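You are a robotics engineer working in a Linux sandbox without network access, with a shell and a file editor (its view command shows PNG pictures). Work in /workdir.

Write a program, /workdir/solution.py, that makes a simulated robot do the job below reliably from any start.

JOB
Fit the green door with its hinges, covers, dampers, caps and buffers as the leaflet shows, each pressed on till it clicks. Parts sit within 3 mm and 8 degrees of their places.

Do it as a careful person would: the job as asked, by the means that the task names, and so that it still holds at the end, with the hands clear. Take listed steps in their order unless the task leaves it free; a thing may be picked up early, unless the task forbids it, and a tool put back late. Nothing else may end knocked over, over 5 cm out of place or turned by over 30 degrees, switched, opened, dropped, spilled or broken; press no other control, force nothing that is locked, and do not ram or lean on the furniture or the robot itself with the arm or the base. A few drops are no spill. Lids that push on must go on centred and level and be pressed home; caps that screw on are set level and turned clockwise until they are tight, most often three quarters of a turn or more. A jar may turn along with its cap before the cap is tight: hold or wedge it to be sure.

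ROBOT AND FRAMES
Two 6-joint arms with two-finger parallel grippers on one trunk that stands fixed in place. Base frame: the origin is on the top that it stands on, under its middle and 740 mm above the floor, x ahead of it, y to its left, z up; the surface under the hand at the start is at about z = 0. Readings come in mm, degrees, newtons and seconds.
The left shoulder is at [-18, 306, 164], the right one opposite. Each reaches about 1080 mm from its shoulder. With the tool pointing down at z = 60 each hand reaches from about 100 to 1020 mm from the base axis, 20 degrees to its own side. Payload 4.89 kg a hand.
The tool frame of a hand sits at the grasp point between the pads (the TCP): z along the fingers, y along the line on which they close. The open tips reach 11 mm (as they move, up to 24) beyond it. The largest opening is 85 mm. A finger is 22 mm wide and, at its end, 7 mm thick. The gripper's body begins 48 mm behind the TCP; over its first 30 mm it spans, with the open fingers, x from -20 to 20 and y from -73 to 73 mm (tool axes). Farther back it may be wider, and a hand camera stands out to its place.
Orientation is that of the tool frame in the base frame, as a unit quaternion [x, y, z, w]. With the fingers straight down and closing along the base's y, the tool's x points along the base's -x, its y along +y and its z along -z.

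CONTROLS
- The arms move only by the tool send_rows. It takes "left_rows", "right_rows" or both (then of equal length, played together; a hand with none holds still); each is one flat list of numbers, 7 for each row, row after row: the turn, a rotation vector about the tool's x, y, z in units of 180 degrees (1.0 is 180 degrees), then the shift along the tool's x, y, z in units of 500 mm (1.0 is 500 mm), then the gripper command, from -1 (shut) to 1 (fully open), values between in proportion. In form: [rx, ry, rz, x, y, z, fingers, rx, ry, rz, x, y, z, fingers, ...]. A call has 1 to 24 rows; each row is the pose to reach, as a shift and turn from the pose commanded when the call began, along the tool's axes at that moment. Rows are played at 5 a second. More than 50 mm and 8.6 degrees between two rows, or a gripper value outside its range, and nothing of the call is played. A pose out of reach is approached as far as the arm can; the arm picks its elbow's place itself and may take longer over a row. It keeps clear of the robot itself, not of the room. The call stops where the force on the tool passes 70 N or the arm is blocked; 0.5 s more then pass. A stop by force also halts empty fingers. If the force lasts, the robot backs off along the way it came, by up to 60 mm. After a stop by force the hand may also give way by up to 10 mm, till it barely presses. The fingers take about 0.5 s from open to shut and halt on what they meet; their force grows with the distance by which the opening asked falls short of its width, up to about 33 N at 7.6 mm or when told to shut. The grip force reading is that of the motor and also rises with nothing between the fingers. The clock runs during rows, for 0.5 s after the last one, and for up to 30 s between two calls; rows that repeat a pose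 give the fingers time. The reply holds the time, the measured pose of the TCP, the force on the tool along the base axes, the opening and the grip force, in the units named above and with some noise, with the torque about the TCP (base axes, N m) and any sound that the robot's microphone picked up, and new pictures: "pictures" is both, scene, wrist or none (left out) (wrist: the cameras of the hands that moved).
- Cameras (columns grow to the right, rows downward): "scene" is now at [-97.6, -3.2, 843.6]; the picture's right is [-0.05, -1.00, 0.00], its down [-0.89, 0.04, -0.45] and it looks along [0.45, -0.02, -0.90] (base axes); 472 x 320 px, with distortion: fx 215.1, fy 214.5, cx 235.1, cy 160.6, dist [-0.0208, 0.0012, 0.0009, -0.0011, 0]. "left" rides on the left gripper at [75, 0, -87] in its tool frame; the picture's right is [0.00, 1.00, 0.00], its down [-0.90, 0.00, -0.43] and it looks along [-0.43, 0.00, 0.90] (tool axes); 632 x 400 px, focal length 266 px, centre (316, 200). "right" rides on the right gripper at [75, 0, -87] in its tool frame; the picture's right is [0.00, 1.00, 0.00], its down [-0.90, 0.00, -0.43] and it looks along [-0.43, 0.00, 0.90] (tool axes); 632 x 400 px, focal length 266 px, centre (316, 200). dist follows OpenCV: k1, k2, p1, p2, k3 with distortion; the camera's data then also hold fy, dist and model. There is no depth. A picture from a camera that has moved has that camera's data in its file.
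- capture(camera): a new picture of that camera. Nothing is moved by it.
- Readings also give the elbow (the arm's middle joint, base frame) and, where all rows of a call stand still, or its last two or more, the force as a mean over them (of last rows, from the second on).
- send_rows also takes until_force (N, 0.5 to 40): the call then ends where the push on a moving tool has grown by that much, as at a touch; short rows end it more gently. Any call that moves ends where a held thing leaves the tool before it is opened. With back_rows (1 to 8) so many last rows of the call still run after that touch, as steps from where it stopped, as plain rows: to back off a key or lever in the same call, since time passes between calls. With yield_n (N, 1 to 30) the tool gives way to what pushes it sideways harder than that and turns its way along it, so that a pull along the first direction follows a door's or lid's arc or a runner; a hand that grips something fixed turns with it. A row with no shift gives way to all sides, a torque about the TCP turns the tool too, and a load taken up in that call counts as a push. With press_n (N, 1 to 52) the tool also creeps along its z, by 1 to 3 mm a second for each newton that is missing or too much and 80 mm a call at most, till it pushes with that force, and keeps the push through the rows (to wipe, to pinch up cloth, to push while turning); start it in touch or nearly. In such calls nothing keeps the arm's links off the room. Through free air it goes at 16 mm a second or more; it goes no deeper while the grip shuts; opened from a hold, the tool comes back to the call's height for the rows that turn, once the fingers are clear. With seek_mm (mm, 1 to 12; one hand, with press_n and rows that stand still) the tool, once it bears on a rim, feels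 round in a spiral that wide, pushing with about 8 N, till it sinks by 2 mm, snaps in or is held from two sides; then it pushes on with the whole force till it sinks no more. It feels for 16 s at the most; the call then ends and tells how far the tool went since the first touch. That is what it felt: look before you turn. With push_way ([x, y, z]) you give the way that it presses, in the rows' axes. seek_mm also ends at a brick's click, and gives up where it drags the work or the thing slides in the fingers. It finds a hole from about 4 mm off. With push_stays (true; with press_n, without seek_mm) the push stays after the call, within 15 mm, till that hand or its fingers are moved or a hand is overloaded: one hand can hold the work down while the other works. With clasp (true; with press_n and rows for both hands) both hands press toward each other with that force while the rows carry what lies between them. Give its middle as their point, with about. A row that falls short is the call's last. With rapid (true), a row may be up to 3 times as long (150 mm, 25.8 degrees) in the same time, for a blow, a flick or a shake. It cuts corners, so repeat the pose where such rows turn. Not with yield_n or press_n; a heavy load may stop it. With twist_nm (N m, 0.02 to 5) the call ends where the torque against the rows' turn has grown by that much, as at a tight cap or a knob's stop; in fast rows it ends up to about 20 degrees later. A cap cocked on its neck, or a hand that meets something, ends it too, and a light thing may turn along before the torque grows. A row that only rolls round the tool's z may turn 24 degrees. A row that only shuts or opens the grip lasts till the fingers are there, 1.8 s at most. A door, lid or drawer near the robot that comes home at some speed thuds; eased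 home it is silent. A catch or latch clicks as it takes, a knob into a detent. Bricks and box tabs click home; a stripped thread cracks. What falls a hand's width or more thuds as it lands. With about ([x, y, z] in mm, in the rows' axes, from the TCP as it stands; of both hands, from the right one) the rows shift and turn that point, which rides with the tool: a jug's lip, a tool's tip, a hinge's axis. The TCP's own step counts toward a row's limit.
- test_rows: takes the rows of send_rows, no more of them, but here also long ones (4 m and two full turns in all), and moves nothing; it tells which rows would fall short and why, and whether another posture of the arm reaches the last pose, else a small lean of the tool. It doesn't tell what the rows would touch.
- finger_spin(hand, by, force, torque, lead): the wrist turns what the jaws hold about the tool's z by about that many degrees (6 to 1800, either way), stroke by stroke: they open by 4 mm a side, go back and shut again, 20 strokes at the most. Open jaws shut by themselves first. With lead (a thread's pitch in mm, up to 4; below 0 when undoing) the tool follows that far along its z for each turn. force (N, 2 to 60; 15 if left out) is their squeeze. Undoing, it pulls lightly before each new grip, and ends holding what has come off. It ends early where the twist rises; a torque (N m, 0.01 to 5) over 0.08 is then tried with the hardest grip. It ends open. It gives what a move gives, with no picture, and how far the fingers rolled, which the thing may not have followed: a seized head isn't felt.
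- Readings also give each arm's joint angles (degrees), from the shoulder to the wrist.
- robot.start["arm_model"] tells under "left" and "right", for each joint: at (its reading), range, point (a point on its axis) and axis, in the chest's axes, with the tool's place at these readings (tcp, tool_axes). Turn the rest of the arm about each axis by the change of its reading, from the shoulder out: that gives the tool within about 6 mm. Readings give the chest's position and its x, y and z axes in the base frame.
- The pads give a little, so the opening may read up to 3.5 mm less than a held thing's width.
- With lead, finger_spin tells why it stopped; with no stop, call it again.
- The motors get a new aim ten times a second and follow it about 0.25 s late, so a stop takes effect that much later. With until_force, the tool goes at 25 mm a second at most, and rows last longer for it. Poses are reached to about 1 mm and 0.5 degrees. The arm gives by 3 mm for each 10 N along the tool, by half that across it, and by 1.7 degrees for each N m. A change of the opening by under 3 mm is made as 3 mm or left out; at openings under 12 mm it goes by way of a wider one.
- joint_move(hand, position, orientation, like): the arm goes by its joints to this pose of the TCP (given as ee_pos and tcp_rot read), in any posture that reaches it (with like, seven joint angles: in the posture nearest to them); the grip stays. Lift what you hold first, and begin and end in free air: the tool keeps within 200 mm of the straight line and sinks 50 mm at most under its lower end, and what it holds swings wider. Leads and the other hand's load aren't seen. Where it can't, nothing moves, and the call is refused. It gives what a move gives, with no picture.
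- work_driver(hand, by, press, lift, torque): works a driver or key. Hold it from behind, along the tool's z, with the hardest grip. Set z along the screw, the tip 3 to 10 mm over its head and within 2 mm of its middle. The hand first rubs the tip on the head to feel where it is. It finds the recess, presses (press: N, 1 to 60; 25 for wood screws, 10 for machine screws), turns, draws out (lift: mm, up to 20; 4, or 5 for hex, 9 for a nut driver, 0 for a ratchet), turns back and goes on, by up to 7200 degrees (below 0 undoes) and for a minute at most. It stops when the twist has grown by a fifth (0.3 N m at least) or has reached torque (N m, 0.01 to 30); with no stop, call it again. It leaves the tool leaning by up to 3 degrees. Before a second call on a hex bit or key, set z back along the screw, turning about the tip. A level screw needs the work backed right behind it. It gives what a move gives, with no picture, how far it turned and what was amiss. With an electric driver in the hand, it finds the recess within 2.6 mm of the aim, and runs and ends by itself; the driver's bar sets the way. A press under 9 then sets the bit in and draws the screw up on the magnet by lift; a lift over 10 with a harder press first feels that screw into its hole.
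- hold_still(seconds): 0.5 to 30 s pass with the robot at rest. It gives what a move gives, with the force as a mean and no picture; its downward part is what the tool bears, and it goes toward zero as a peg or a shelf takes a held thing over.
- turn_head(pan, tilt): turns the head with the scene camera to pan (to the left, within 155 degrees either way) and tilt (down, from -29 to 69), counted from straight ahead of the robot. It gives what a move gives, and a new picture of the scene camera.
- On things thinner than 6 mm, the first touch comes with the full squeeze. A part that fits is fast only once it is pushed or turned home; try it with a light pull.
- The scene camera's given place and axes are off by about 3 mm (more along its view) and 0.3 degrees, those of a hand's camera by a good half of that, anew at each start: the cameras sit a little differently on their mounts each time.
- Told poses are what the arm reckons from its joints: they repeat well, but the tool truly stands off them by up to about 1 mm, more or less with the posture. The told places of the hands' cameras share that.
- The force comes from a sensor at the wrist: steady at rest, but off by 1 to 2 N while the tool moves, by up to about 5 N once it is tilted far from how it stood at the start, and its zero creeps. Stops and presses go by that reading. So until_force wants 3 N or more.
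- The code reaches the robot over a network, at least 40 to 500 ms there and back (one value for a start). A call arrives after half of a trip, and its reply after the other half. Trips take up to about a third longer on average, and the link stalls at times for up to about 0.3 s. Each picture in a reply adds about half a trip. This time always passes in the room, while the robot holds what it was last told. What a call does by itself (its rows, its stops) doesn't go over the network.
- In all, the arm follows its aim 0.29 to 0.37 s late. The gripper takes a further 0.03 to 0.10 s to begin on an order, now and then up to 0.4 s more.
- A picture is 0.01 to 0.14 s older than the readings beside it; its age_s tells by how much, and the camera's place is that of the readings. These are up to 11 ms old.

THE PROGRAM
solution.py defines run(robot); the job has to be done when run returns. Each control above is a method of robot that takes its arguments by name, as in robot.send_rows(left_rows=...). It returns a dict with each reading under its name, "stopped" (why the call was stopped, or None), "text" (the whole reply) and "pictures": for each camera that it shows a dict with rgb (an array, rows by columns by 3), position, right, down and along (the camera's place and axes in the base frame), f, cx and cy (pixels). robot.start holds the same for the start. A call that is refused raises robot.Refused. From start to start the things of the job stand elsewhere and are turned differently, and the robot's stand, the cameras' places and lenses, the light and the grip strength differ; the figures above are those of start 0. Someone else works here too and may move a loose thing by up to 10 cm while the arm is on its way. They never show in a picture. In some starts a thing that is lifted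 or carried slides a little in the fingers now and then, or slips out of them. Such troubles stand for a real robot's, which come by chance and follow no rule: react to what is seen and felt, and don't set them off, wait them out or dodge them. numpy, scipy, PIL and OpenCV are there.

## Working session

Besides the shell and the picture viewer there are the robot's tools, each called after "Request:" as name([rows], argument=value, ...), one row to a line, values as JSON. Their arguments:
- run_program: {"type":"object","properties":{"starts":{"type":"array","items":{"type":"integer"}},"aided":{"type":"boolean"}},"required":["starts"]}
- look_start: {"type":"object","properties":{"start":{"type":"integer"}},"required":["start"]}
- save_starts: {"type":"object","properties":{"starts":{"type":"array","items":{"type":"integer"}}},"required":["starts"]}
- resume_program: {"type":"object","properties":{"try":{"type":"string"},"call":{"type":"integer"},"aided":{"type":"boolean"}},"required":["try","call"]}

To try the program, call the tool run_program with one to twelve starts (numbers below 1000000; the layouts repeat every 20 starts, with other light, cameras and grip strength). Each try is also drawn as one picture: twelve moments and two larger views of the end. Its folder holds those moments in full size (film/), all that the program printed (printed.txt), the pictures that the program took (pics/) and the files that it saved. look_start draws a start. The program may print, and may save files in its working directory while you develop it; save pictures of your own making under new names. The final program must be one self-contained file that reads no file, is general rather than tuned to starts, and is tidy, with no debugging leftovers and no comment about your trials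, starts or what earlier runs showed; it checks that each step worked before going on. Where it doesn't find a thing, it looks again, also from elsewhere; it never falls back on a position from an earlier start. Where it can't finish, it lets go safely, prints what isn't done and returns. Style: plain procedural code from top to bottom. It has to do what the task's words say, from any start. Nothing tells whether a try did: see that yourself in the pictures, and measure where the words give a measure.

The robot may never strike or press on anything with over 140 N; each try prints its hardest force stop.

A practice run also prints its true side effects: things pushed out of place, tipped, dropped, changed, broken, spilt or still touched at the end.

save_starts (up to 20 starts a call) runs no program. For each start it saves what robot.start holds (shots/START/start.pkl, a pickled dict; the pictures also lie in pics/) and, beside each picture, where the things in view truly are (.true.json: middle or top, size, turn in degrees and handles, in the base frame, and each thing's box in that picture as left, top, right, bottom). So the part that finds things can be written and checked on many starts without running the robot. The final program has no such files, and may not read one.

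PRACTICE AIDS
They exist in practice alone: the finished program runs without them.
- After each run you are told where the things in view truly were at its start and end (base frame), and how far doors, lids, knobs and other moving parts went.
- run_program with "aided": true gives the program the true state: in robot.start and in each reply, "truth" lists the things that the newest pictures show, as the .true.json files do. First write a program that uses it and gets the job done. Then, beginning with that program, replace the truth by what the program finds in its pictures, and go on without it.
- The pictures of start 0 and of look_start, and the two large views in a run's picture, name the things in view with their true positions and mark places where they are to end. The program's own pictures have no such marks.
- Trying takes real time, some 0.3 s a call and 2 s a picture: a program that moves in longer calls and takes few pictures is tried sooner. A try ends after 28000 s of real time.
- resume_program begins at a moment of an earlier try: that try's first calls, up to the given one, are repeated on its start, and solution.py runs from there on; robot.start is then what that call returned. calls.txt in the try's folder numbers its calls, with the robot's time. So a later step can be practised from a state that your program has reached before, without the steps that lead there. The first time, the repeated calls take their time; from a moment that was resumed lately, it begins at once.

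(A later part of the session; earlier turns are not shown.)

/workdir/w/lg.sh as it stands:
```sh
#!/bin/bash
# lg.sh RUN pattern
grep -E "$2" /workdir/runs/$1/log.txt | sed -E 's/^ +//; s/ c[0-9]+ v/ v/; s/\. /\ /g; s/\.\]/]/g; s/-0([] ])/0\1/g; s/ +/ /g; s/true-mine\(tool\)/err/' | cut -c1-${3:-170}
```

```bash
cd /workdir; w/lg.sh 024_start64 "." 160 | sed -n '/press 2.5->-6.3/,/== damper/p' | head -20; w/lg.sh 024_start70 "." 160 | grep -B6 -A4 "SHORT"; w/lg.sh 024_start71 "." 160 | grep -B3 -A3 "SHORT"; cat runs/02[1234]_*/log.txt | grep -a feel_in | sed -E 's/.*moved//' | tr -s ' ' | tr '\n' ' '; echo; cat runs/02[1234]_*/log.txt | grep -a " heard " | sed -E 's/.*heard//' | sort | uniq -c
```

```text
[584 v74] press 2.5->-6.3 f[-4 -7 33] clicks 0
[586 v74] come_down r short -3.6
[599 v74] press -5.6->-6.0 f[ -7 -11 32] clicks 0
[602 v74] come_down r short -2.8
[607 v74] press -4.8->-6.2 f[ -1 -11 17] clicks 1
[618 v75] confirm cover DONE clicked True
== damper c361 t618 setbacks 0
[1115 v111] plan_carry buffer to seat c54 r w8/28 t0 at [-20 0 -14] room 0 e3 -> l w14/26 t2 at [ 9 0 25] room 0 e7 lift 3 [97 80] HANDOVER cpu 5
[1132 v112] come_down r short 0.2
[1134 v112] close_on o7.6 f[ 0 0 0]
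[1157 v114] check_hand 0.51x2 o7.2 d[-0.7 0.1 0.9][0 0 0] err [ 0.6 0.5 -0.3]
[1166 v114] come_down l short -0.7
[1168 v114] close_on o12.8 f[1 0 3]
<c588> SHORT right at [ 70 10 102 76 124 148] gap 0 goal [ 35 -15 60 45 90 144] other [54 31 81 68 98 3]
Setback: the right arm did not get where it was sent: it fell short.
== buffer c589 t1175 setbacks 2
[1175 v115] check_hand 0.55 o12.8 d[0.1 -0.2 0.1][0 0 0] err [0.1 0.1 1.6]
[1175 v115] plan_leave l w14/26 t2 at [ 9 0 25] room 0 e0 lift 3
[1330 v116] come_down r short 0.9
[1337 v116] press -1.1->-3.4 f[-2 1 13] clicks 1
[1344 v117] confirm buffer DONE clicked True
<c618> SHORT right at [ 51 -52 94 80 59 51] gap 73 goal [100 -25 120 95 90 57] other [ 10 -5 110 105 90 4]
Setback: the right arm did not get where it was sent: it fell short.
All parts are fitted.
dev: sim 1354.7 real 2446 cpu 121 views 118
 [-0.1 2. -9.2]  [-0.3 0.3 -2.8]  [-1.7 2. -9.7]  [-1.5 0.7 -1.2]  [ 0.8 -0.4 -1.6]  [-0.1 -0.8 -2.9]  [ -0.6 -0.1 -10.7]  [ 2. -2.3 -6.5]  [-1. 1. -9.1]  [ 2.1 -5.2 -10.6]  [ -0.3 -1.1 -10.3]  [-1.8 -2.5 -7.1]  [-0.9 -0.1 -5.9]  [-0.4 -0.1 -7. ]  [-0.5 -1.7 -7.7]  [-0.3 0. -8.2]  [ 0.2 0.5 -8.3]  [-0.9 0. -8.5]  [-0.4 -3.1 -0.8]  [-1.2 -1.2 -8.9]  [-1.2 0. -9.5]  [-0.9 0.4 -9. ]  [ 2.2 1.2 -7. ]  [ 0.3 -1. -9.9]  [ 1.4 0.1 -7.7]  [ 3. -0.6 -2.3]  [ 0.5 2.1 -6.2]  [ 0. 1.5 -8.4]  [ 0. -0.3 -7.9]  [ -1.5 0.4 -10.1]  [ 0.3 0.9 -9.4]  [-0.8 0.6 -7. ]  [ 0.1 1.4 -9.2]  [ 0.5 -1.1 -4.4]  [-0.2 -0.3 -7.1]  [ -0.3 1. -10.6]  [ 0. -2.5 -6.7]  [ 1.8 -2.1 -6.7]  [ 1.2 0. -10.9]  [ 0. -0.2 -9.3]  [-0.2 -1.4 -6.6]  [-0.1 -1.5 -6.4]  [-1. 0.1 -9.6]  [ 0.1 -0.6 -9.6]  [ 0.3 -0.9 -7.4]  [-0.1 1. -5.8]  [ 0.2 0.7 -7. ]  [ 0.6 -0.8 -10. ]  [-2.1 0.2 -4.4]  [ 1.2 0.3 -7.8]  [ 0.9 -0.5 -9.2]  [-1.3 0.5 -8. ]  [ 1.4 3.3 -7.9]  [-1.1 -0.7 -7.5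]  [-0.5 2.2 -9.3]  [ 1.4 1. -10.4]  [ 1.3 -1.2 -6.7]  [-0.5 0. -9.6]  [ -0.5 -1. -10.4]  [-4.1 -1.2 -6.9]  [-0.2 -0.3 -9.5]  [-0.6 4.4 -0.5]  [-0.1 -1.1 -6.9]  [ -1. -0.6 -10.4]  [ 0.1 3.6 -1.7]  [-0.9 -1.5 -7.2]  [-3.8 0.5 -7. ]  [ 1.1 -0.6 -10.5]  [ 0.2 -0.6 -10.1]  [-0.6 -3.2 -7.3]  [ 0.3 0. -9.6]  [ 1.2 -4.9 -10. ]  [-0.4 -0.7 -9.8]  [-0.1 0.2 -6.7]  [ 1. 2.1 -6.4]  [ 0.5 0.3 -5.8]  [ 0.1 -0.2 -8.2]  [-0.3 0.3 -8.4]  [-0.4 0. -6.6]  [-0.7 1.7 -9.5]  [-0.2 1.3 -6.7]  [-0.1 -0.5 -8.7]  [-0.8 -0.7 -8.7]  [ 2.7 1.7 -7.4]  [ 1.4 1.5 -7.7]  [-0.5 0.4 -5.7]  [ 1. 1.8 -8.3]  [ 0.4 -0.1 -7.1] 
      1  pop
      2  thud
```

```bash
cd /workdir && ls && wc -l src/*.py && cat src/z_run.py
```

```text
build.sh
pics
resume.sh
runs
shots
solution.py
src
start0
w
   154 src/a_geom.py
   185 src/b_models.py
   338 src/c_arm.py
   255 src/d_see.py
   224 src/d_tparts.py
   360 src/e_look.py
   487 src/f_plan.py
   258 src/g_act.py
   200 src/z_run.py
  2461 total
# ---------------------------------------------------------------- the job

def begin(robot):
    W.robot, W.reading, W.clicks, W.random = robot, {}, 0, np.random.default_rng(0)
    note(robot.start)
    W.grip = {hand: min(opening(hand), FULL_OPEN) for hand in HANDS}
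    W.load, W.width, W.holder = dict.fromkeys(HANDS), dict.fromkeys(HANDS), None
    W.board, W.door, W.door_known, W.bearing = None, None, False, None
    W.balked, W.daring = {hand: [] for hand in HANDS}, 0
    W.parts = [new_part(kind) for kind in KINDS for _ in SEATS[kind]]
    W.shoulder = {"left": SHOULDER, "right": put(MIRROR, SHOULDER)}
    W.mount, W.rise = {camera: np.eye(4) for camera in (*HANDS, "scene")}, np.eye(4)
    W.gains = {camera: white_balance(picture["rgb"]) for camera, picture in robot.start["pictures"].items()}
    views = [make_view(camera, picture) for camera, picture in robot.start["pictures"].items()]
    W.camera = {view.camera: inv(view.tool) @ view.told for view in views if view.camera in HANDS}
    return views


def take_stock(views):
    """Find the board, the door and the parts."""
    for pan, tilt in (0, 62), (25, 55), (-25, 55), (None, None):
        W.board, W.door = rough_board(views), rough_door(views)
        if W.board is not None or pan is None:
            break
        views = views + [make_view("scene", note(W.robot.turn_head(pan=pan, tilt=tilt))["pictures"]["scene"])]
    if W.board is None:
        raise Setback("the board can't be found")
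    views = survey(SURVEY)
    find_board(views)
    if not find_door(views):
        search_door()
    balance_colours(views)
    W.door_known = calibrate(views) > 0.4
    find_parts(views)


def hand_with(part):
    return next((hand for hand in HANDS if W.load[hand] is part), None)


def take(part, plan, views):
    if plan.pick.hand != views[-1].camera:
        seen = part.pose
        with contextlib.suppress(NoView):
            views = identify(part, near_views(part, [plan.pick.hand]))
        if differs(part.kind, part.pose, seen) > 5:
            raise Setback(f"the {part.kind} is no longer as it was seen")
        part.pose = min((part.pose @ twin for twin in twins(part.kind)), key=lambda pose: apart(pose, seen)[1])
    pick_up(part, plan.pick, views)
    if plan.meeting is not None:
        hand_over(part, plan.pick, plan.place, plan.meeting)


def shove_aside(part):
    bore = bore_round(part.pose)
    if part.kind == "buffer" and bore is not None:
        return roll_buffer(part, bore)
    levels, W.daring = put(part.pose, MODELS[part.kind].points)[:, Z], 6 * (part.setbacks % 3)
    plan = plan_shove(part_boxes([part]), scene_boxes(part), shove_moves(part)[:20],
                      np.arange(levels.min() + 4, levels.max() - 3, 8)[:2], 24 * (part.kind in ("hinge", "cover")))
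    if plan is None:
        raise Setback(f"the fingers can't get at a {part.kind}")
    part.pose = shift(*shove(plan)) @ part.pose


def move_aside(part, plan, views):
    """Bring a part to where there is room round it; with no plan to carry it, push it."""
    if plan is None:
        return shove_aside(part)
    take(part, plan, views)
    lay_down(part, plan.place)
    part.moves += 1


def put_down(part, on_door=True):
    """Lay down a part that is in a hand."""
    hand = hand_with(part)
    stop = (plan_leave(hand, rest_goals(part, part.lying, on_door))
            or plan_leave(hand, rest_goals(part, DOWN @ part.in_hand, on_door)))
    if stop is None:
        raise Setback(f"there is no place to lay the {part.kind}")
    lay_down(part, stop)


def seen_at(part, seat, views):
    pose, score = fit(MODELS[part.kind], W.door @ seat, views, FINE, blinds(part), (W.door @ seat, 5))
    return score > 0.3 and differs(part.kind, pose, W.door @ seat) < 2.5


def confirm(part, seat, clicked):
    """See whether a part that was pressed on sits at its place. The door may have rocked meanwhile."""
    part.pose = W.door @ seat
    if clicked:
        part.clicked_at = seat
    hand = min(HANDS, key=lambda hand: norm(tool_pose(hand)[:3, 3] - middle_of(part)) + 200 * (hand == W.holder))
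    leave_door()
    clicked = part.clicked_at is not None
    if not (clicked and seen_at(part, seat, [take_view(hand)])):
        views = near_views(part)
        track_door(views)
        part.pose = W.door @ seat
        if not (clicked and seen_at(part, seat, views)):
            W.door_known, middle = False, middle_of(part)
            identify(part, views)
            if norm(middle_of(part) - middle) > 5 or not clicked and differs(part.kind, part.pose, W.door @ seat) > 2:
                raise Setback(f"the {part.kind} does not sit at its place")
            W.door_known = True
        if not clicked and part.presses < 3:
            raise Setback(f"the {part.kind} has not clicked")
    part.seat, part.pose = seat, W.door @ seat
    W.balked = {hand: [] for hand in HANDS}


def work_on(part):
    """Take the next steps with a part, from whatever state it is in."""
    hand, W.daring = hand_with(part), 0
    if not W.door_known:
        search_door()
    if hand is not None:
        check_hand(hand, take_view(hand))
        stop = plan_leave(hand, seat_goals(part.kind)) if part.setbacks % 3 else None
        if stop is None:
            return put_down(part)
    elif part.clicked_at is not None and part.setbacks % 2:
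        return confirm(part, part.clicked_at, True)
    else:
        if part.pose is None:
            search_part(part)
        views = inspect(part)
        seat = next((seat for _, seat, _ in seat_goals(part.kind) if lies_on(part.kind, part.pose, seat)), None)
        if seat is not None and part.setbacks % 4 != 3:
            return confirm(part, seat, press_home(part, seat))
        plan = plan_next(part)
        if plan is None or plan.place.seat is None:
            part.setbacks += 1
            return move_aside(part, plan, views)
        take(part, plan, views)
        stop = plan.place
    confirm(part, stop.seat, put_on(part, stop) or press_home(part, stop.seat))


def clear_work_room():
    """Push the door back if it lies too near the leaflet. Take those parts away that door or hinges would run into."""
    gap = box_gap(work_boxes(), W.board @ SURROUNDINGS[1:3])
    move = W.board[:3, Y] * (gap - 22) * (gap < -5)
    room = shift(*move) @ np.concatenate([work_boxes(), W.door @ MODELS["door"].boxes if move.any() else NO_BOXES])
    for part in W.parts:
        if part.kind != "hinge" and part.pose is not None and box_gap(part_boxes([part]), room) < 12:
            views = inspect(part)
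            move_aside(part, plan_carry(part, rest_goals(part, part.pose, False)), views)
    if move.any():
        others = np.concatenate([fixed_boxes(), part_boxes(W.parts)])
        plan = plan_shove(W.door @ MODELS["door"].boxes, others, [(0, move)], [W.door[Z, 3] - 9], 80)
        if plan is None:
            raise Setback("the door can't be pushed off the leaflet")
        W.door_known = False
        set_door(shift(*shove(plan)) @ W.door)
        search_door()


def attempt(step, *arguments):
    """Try a step; after a setback or any other fault, say so and take the holding hand off the door."""
    try:
        step(*arguments)
        return True
    except Exception as trouble:
        print(f"Setback: {trouble}.")
        with contextlib.suppress(Setback, W.robot.Refused):
            leave_door()
        return False


def fit_parts():
    for kind in KINDS:
        while todo := [part for part in W.parts if part.kind == kind and part.seat is None]:
            part = next((p for p in W.load.values() if p is not None), min(todo, key=lambda p: p.setbacks // 4))
            if part.setbacks > 36:
                return
            if part.kind != kind:
                part.setbacks += not attempt(put_down, part, False)
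            elif not attempt(work_on, part):
                part.setbacks += 1


def withdraw(hand):
    """Lay down what the hand still holds and raise it clear of the work."""
    if W.load[hand] is not None:
        put_down(W.load[hand])
    make_way(hand, (put(W.door, [(x, 0, 0) for x in (-120, 0, 120)]), np.full(3, 150.0)))


def run(robot):
    views = begin(robot)
    if attempt(take_stock, views) or attempt(take_stock, views):
        attempt(clear_work_room)
        fit_parts()
        for hand in HANDS:
            attempt(withdraw, hand)
    missing = [part.kind for part in W.parts if part.seat is None]
    print("Not fitted: " + ", ".join(missing) + "." if missing else "All parts are fitted.")
```

```bash
cd /workdir && cat src/e_look.py
```

```text
# ---------------------------------------------------------------- looking round

def view_pose(hand, target, distance, yaw, pitch=0.0, roll=0.0):
    """The tool pose that shows the target from that far, clear of the fingers; from above if it doesn't lean."""
    spot = put(W.camera[hand], distance * unit(np.array([0, -0.2, 1])))
    return shift(*target) @ turn(Z, yaw) @ turn(Y, pitch + 14) @ turn(X, roll) @ DOWN @ shift(*-spot)


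LEANS = ((-14, 0), (-35, 0), (10, 0), (28, 0), (-14, 25), (-14, -25))


def look_at(hand, target, distance, earlier=(), spread=30, twist=0, leans=LEANS):
    """Take a picture of a place, if it can be `spread` degrees aside and `twist` round from the earlier views."""
    start, extra, boxes = posture(hand), hand_balls(opening(hand), W.load[hand]), scene_boxes()
    other = standing_balls(OTHER[hand]) if W.holder == OTHER[hand] else base_balls(OTHER[hand])
    sides = [camera_pose(view)[:3, 3] - target for view in earlier]
    large = boxes[(norm(boxes[:, :3, :3], axis=(1, 2)) > 60) & (point_gaps(target, boxes) > 1)]
    ring, choices = target + np.c_[circle(7, 8), np.zeros(8)], []
    for yaw, lean, farther in itertools.product(range(0, 360, 20), leans, (1, 1.3, 1.8)):
        pose = view_pose(hand, target, distance * farther, yaw, *lean)
        q = solve_arm(hand, pose)
        if q is not None:
            eye = put(pose, W.camera[hand][:3, 3])
            likeness = sum(max(0, spread - angle(side, eye - target)) for side in sides)
            likeness += sum(max(0, twist - angle(view.tool[:3, X], pose[:3, X])) for view in earlier) / 2
            cost = np.abs((q - start) * (1.5, 1, 1, 1, 1, 0.6)).max() + 8 * likeness + 300 * (farther - 1)
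            cost += 1.5 * norm(np.subtract(lean, leans[0])) + 600 * behind_boxes(ring, eye, large).mean()
            choices.append((cost, q, eye))
    clear = (q for _, q, eye in sorted(choices, key=lambda choice: choice[0])
             if not behind_boxes(np.array([target + 14 * UP]), eye, large)[0]
             and arm_gap(hand, q, extra, boxes, other) > 14)
    for q in itertools.islice(clear, 3):
        with contextlib.suppress(Setback):
            travel(hand, q)
            return take_view(hand)
    raise NoView(f"the {hand} hand can't get a view of {np.round(target)}")


def near_hand(point):
    return "left" if point[Y] > W.board[Y, 3] else "right"


def lookers(point):
    """The hands whose cameras may be sent to a point, the nearer one first."""
    return [hand for hand in (near_hand(point), OTHER[near_hand(point)]) if W.load[hand] is None]


def look_round(hands, target, distance, count, spread=35):
    """Pictures of a place from several sides, by the first of the hands that can take them."""
    views = []
    for hand in hands:
        with contextlib.suppress(NoView):
            while len(views) < count:
                views.append(look_at(hand, target, distance, views, spread))
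    if not views:
        raise NoView(f"neither hand can get a view of {np.round(target)}")
    return views


def glance(hand, pose):
    """A picture from higher up and aside, with the hand turned as it is at that pose."""
    extra, boxes = hand_balls(opening(hand), W.load[hand]), scene_boxes()
    for x, y, up in (-60, 0, 70), (-35, 0, 60), (0, 45, 50), (0, -45, 50), (0, 0, 60):
        q = solve_arm(hand, shift(0, 0, up) @ pose @ shift(x, y, 0))
        if q is not None and arm_gap(hand, q, extra, boxes, standing_balls(OTHER[hand])) > 12:
            travel(hand, q)
            break
    return take_view(hand)


def survey(spots, distance=320):
    """Look down at these places, given in the board's axes."""
    views = []
    for x, y in spots:
        target = put(W.board, (x, y, JIG_TOP))
        with contextlib.suppress(NoView):
            views.append(look_at(lookers(target)[0], target, distance, leans=((5, 0), (-14, 0), (20, 0))))
    return views


SURVEY = [(side * x, y) for side in (-1, 1)
          for x, y in ((20, 0), (210, 100), (400, 100), (400, -110), (210, -110), (300, 0))]


def sink(points, heights, tilt=None):
    """How a thing settles on what is at these heights under its points, given from its centre of weight.

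    Gives its tilt toward x and y and its rise, and the heights that are left.
    """
    plane = points * (1, 1, 0) + UP
    move = linprog((0, 0, 1), -plane, heights, bounds=[(tilt and -tilt, tilt)] * 2 + [(None, None)]).x
    return move, heights + plane @ move


def door_bearing():
    """The points of the door's underside, in its own x and y, that rest on the board."""
    under = ground_grid(np.eye(4), 180, 95, 5).reshape(-1, 3)
    heights = clearances(put(W.door, under) * (1, 1, 0) + 30 * UP, W.board @ MODELS["board"].boxes)
    return under[sink(under, np.minimum(heights, 30))[1] < 0.25, :2]


def settled(part, pose):
    """The pose in which a part would come to rest, if it were let go at that one."""
    model = MODELS[part.kind]
    ground = np.concatenate([ground_boxes()[:2], blinds(part)])
    for _ in range(3):
        centre, points = put(pose, model.boxes[0][:3, 3]), put(pose, np.concatenate([model.at, model.points]))
        (x, y, rise), _ = sink(points - centre, clearances(points, boxes_near(ground, centre, 70)), 0.07)
        pose = shift(*centre + rise * UP) @ spin(np.degrees((y, -x, 0))) @ shift(*-centre) @ pose
    return pose


def set_door(pose):
    W.door = pose
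    for part in W.parts:
        if part.seat is not None:
            part.pose = pose @ part.seat


BOARD_SHADOW = 0.6                      # the shadow at its foot makes the board seem that much lower
FLAT = (0, 0, 0, 1e7, 1e7, 0)           # springs that keep a thing's tilt
LEVEL = (0, 0, 1e5, 1e7, 1e7, 0)        # and its height too


def find_board(views):
    rough = rough_board(views)
    level = shift(*W.board[:2, 3], 0) @ turn(Z, heading(W.board))
    door = NO_BOXES if W.door is None else W.door @ MODELS["door"].boxes
    fits = [fit(MODELS["board"], start, views, (9, 7) + COARSE, door, (start, LEVEL))
            for start in (level, rough) if start is not None]
    W.board = max(fits, key=lambda found: found[1])[0]


def find_door(views):
    """Find the door anew in views from high up; tells whether it was found."""
    rough = rough_door(views)
    if rough is None:
        return False
    whole = assembly()
    fits = [fit(whole, rough @ turn(Z, a), views, (12, 9) + COARSE) for a in (0, 180)]
    pose, score = max(fits, key=lambda found: found[1])
    if score > 0.3:
        set_door(pose)
    return score > 0.3


def balance_colours(views):
    """Take what is left of the colour cast out of each hand's camera, by the known tints of the board."""
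    grid = ground_grid(W.board @ shift(0, 0, BOARD_TOP + 1), 390, 140, 10).reshape(-1, 3)
    for hand in HANDS:
        seen = [(view, grid[in_sight(view, grid, scene_boxes())]) for view in views if view.camera == hand]
        colours = [sample(view.image, project(view, points)[0]) for view, points in seen if len(points)]
        if colours:
            red, yellow = np.median(tints(np.concatenate(colours)), 1)
            gains = np.exp([0.18 - red, 0, yellow - 0.43]).astype(np.float32)
            W.gains[hand] = W.gains[hand] * gains
            for view, _ in seen:
                view.image *= gains


def calibrate(views):
    """Learn from near views of the door how the hands' cameras truly sit."""
    for hand in HANDS[::-1]:
        cup = min((put(W.door, cup[:3, 3]) for cup in CUPS), key=lambda p: norm(p - W.shoulder[hand]))
        near = []
        for distance in 140, 140, 140, 200:
            near.append(look_at(hand, cup, distance, near, 40, 60))
        views = views + near
    door, score = fit(MODELS["door"], W.door, views, COARSE + COARSE, calibrate=True)
    board, _ = fit(MODELS["board"], W.board, views, COARSE, door @ MODELS["door"].boxes, (W.board, FLAT))
    W.board = shift(0, 0, -board[Z, 3]) @ board
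    W.rise = shift(0, 0, -board[Z, 3] - BOARD_SHADOW)
    set_door(W.rise @ door)
    return score


def track_door(views, seat=None):
    """Take the door's place from near views of it; it keeps its height and tilt unless it has plainly rocked."""
    whole, loose = assembly(), part_boxes(p for p in W.parts if p.seat is None)
    pose, score = fit(whole, W.door, views, (12, 9) + COARSE, loose, (W.door, LEVEL))
    rocked = pose
    for _ in range(3):
        rocked, better = fit(whole, rocked, views, (9,) + COARSE, loose, (rocked, (0, 0, 3, 30, 30, 0)))
    if better > score + (0.03 if len(views) > 1 else 0.1) and angle(rocked[:3, Z], pose[:3, Z]) > 0.5:
        pose, score = rocked, better
    if seat is not None:
        keep = np.add(LEVEL, (1, 1, 0, 0, 0, 300))
        pose, near = fit(assembly(seat[:3, 3], 75), pose, views, FINE, loose, (pose, keep))
        score = min(score, near + 0.1)
    if score < 0.4:
        W.door_known = False
        raise Setback("the door is not where it was")
    set_door(pose)
    return score


def track_board(views):
    """The board lies loose: take its place anew from what near views show of it."""
    on_it = np.concatenate([W.door @ MODELS["door"].boxes, part_boxes(W.parts)])
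    pose, score = fit(MODELS["board"], W.board, views, COARSE, on_it, (W.board, np.add(LEVEL, (1, 1, 0, 0, 0, 3e4))))
    if score > 0.4:
        W.board = pose


def search_door():
    """Look for the door from high up, then take its place from near by."""
    views = survey([(-60, 0), (60, 0), (0, -110)], 340)
    if not find_door(views):
        views += survey(SURVEY)
        find_board(views)
        if not find_door(views):
            raise Setback("the door can't be found")
    for cup in CUPS:
        target = put(W.door, cup[:3, 3])
        views += look_round(lookers(target), target, 170, 2, 45)
    set_door(fit(assembly(), W.door, views, COARSE, part_boxes(p for p in W.parts if p.seat is None))[0])
    W.door_known = True


def refine(part, start, views, reaches=COARSE):
    """Fit a loose part to the views, at rest on the ground if that fits about as well: (pose, score)."""
    model = MODELS[part.kind]
    pose, score = fit(model, start, views, reaches, blinds(part))
    rest = settled(part, pose) if part.kind != "hinge" and score > 0.2 else None
    if rest is not None and differs(part.kind, rest, pose) < 7:
        rest, other = fit(model, rest, views, COARSE[1:], blinds(part), (rest, LEVEL), np.eye(4))
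        if other > score - 0.12:
            pose, score = rest, other
    if part.kind == "buffer":
        x, y, _ = (-UP if abs(pose[Z, Z]) < 0.9 else start[:3, X]) @ pose[:3, :3]
        pose = pose @ turn(Z, math.degrees(math.atan2(y, x)))
    return pose, score


def near_views(part, hands=None):
    target = middle_of(part)
    return look_round(hands or lookers(target), target, 110 + MODELS[part.kind].radius, 2)


def identify(part, views):
    """Take a loose part's pose from near views of it; if they don't show it, it is lost."""
    def judge(start):
        pose, score = refine(part, start, views, (8, 6) + COARSE)
        expected = part.lying is not None and not part.misses and differs(part.kind, pose, part.pose) < 4
        has_room = box_gap(pose @ MODELS[part.kind].boxes, part_boxes(p for p in W.parts if p is not part)) > -5
        return pose, has_room * max(merit(part.kind, pose, score, views, part), 0.85 * score * expected)

    track_board(views)
    pose, value = judge(part.pose)
    if value < 0.6 or part.kind != "hinge":
        other, _ = locate(part.kind, put(pose if value > 0.3 else part.pose, SEARCH[part.kind][0]), views, part)
        if other is not None:
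            pose, value = max((pose, value), judge(other), key=lambda found: found[1])
    in_doubt = part.lying is None and part.setbacks % 5 == 4
    if value < (0.53 if in_doubt else 0.38):
        part.pose, part.near = None, middle_of(part)
        part.misses.append(part.near)
        raise Setback(f"a {part.kind} is not where it was thought to be")
    part.pose = pose
    if value > 0.53 or part.lying is not None:
        part.misses = []
    return views


def inspect(part):
    """Look closely at a loose part and take its pose from that; tells the views."""
    views = []
    with contextlib.suppress(NoView):
        views = near_views(part)
    return identify(part, views)


def check_hand(hand, *views):
    """See how the part sits between the fingers now; the first view is the hand's own.

    One camera can't tell a shift along its line of sight, so a part that has plainly moved is taken to have slid down.
    """
    check_grip(hand)
    part, tool = W.load[hand], views[0].tool
    model, alone = MODELS[part.kind], [SimpleNamespace(**{**vars(view), "boxes": view.bare}) for view in views]
    guess = tool @ part.in_hand
    middle = put(guess, model.middle)
    x, _, z = (middle - camera_pose(views[0])[:3, 3]) @ tool[:3, :3]
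    sight = shift(*middle - tool[:3, 3]) @ tool @ turn(Y, math.degrees(math.atan2(x, z)))

    def fit_from(move, reaches, firm):
        start = sight @ move @ inv(sight) @ guess
        springs = firm, 10, 4 * firm if len(views) == 1 else firm, 1e4, 4 * firm + 200 * (part.kind == "buffer"), 1e4
        return fit(model, start, alone, reaches, hold=(start, springs), axes=sight)

    pose, score = fit_from(np.eye(4), COARSE[3:], 15)
    down = unit(-sight[Z, :3] * (1, 0, 1))
    moves = [shift(*down * far) for far in (0, 2.5, 5, 8)] + [shift(across, 0, 0) for across in (-5, -2.5, 2.5, 5)]
    for move, degrees in itertools.product(moves, (0,) if part.kind == "buffer" else (0, -12, 12)):
        other, better = fit_from(move @ turn(Y, degrees), COARSE[2:], 2)
        better -= 0.08 + 0.006 * apart(other, guess)[1]
        if better > score:
            pose, score = other, better
    move = inv(sight) @ pose @ inv(guess) @ sight
    if len(views) == 1 and move[X, 3] * np.sign(down[X]) > 2 and abs(down[X]) > 0.4:
        deeper = move[X, 3] * down[Z] / down[X]
        pose, score = fit_from(shift(0, 0, deeper - move[Z, 3]) @ move, FINE, 15)
    part.in_hand = inv(tool) @ pose
    return score


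def new_part(kind):
    return SimpleNamespace(kind=kind, pose=None, in_hand=None, seat=None, lying=None, near=None, misses=[],
                           clicked_at=None, presses=0, bumps=0, moves=0, setbacks=0)


def middle_of(part):
    return put(part.pose, MODELS[part.kind].middle)


def spot_parts(kind, views, frame, half_x, half_y, count):
    """The likeliest poses of parts of that kind in an area, apart from those that are known."""
    boxes, found, sure = MODELS[kind].boxes, [], []
    misses = [point for part in W.parts if part.kind == kind for point in part.misses]
    for seed in find_seeds(kind, views, frame, half_x, half_y, 6 + 5 * count):
        taken = np.concatenate([part_boxes(W.parts)] + [pose @ boxes for pose in sure])
        if len(sure) < count and point_gaps(seed, taken).min(initial=99) > 6:
            pose, value = locate(kind, seed, views)
            if value > 0.28 and box_gap(pose @ boxes, taken) > -5:
                value *= 0.7 ** sum(norm(put(pose, MODELS[kind].middle) - point) < 15 for point in misses)
                found.append((pose, value))
                if value > 0.55:
                    sure.append(pose)
    poses = []
    for pose, _ in sorted(found, key=lambda f: -f[1]):
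        if all(box_gap(pose @ boxes, other @ boxes) > -3 for other in poses):
            poses.append(pose)
    return poses[:count]


def find_parts(views):
    """Give a place to each part that has none, as far as these views show one."""
    for kind in "damper", "hinge", "cover", "cap", "buffer":
        lost = [p for p in W.parts if p.kind == kind and p.pose is None and p.in_hand is None]
        if lost:
            for part, pose in zip(lost, spot_parts(kind, views, W.board @ shift(0, -40, 0), 540, 290, len(lost))):
                part.pose = pose


def search_part(part):
    """Look for a part round where it was last, then all over, then all over from other places."""
    if part.near is not None and len(part.misses) < 3:
        target = np.r_[part.near[:2], JIG_TOP]
        with contextlib.suppress(NoView):
            views = look_round(lookers(target), target, 260, 4)
            part.pose = next(iter(spot_parts(part.kind, views, shift(*target[:2], 0), 180, 180, 1)), None)
    if part.pose is None and len(part.misses) < 5:
        find_parts(survey(SURVEY))
    if part.pose is None:
        spots = [(side * x, y) for side in (-1, 1) for y, row in ((-250, (450, 280, 90)), (-60, (90, 280, 470)),
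                                                                  (150, (470, 280, 90))) for x in row]
        find_parts(survey(spots + W.random.uniform(-35, 35, (len(spots), 2)), 250))
    if part.pose is None:
        part.setbacks += 3
        raise Setback(f"a {part.kind} can't be found")
```

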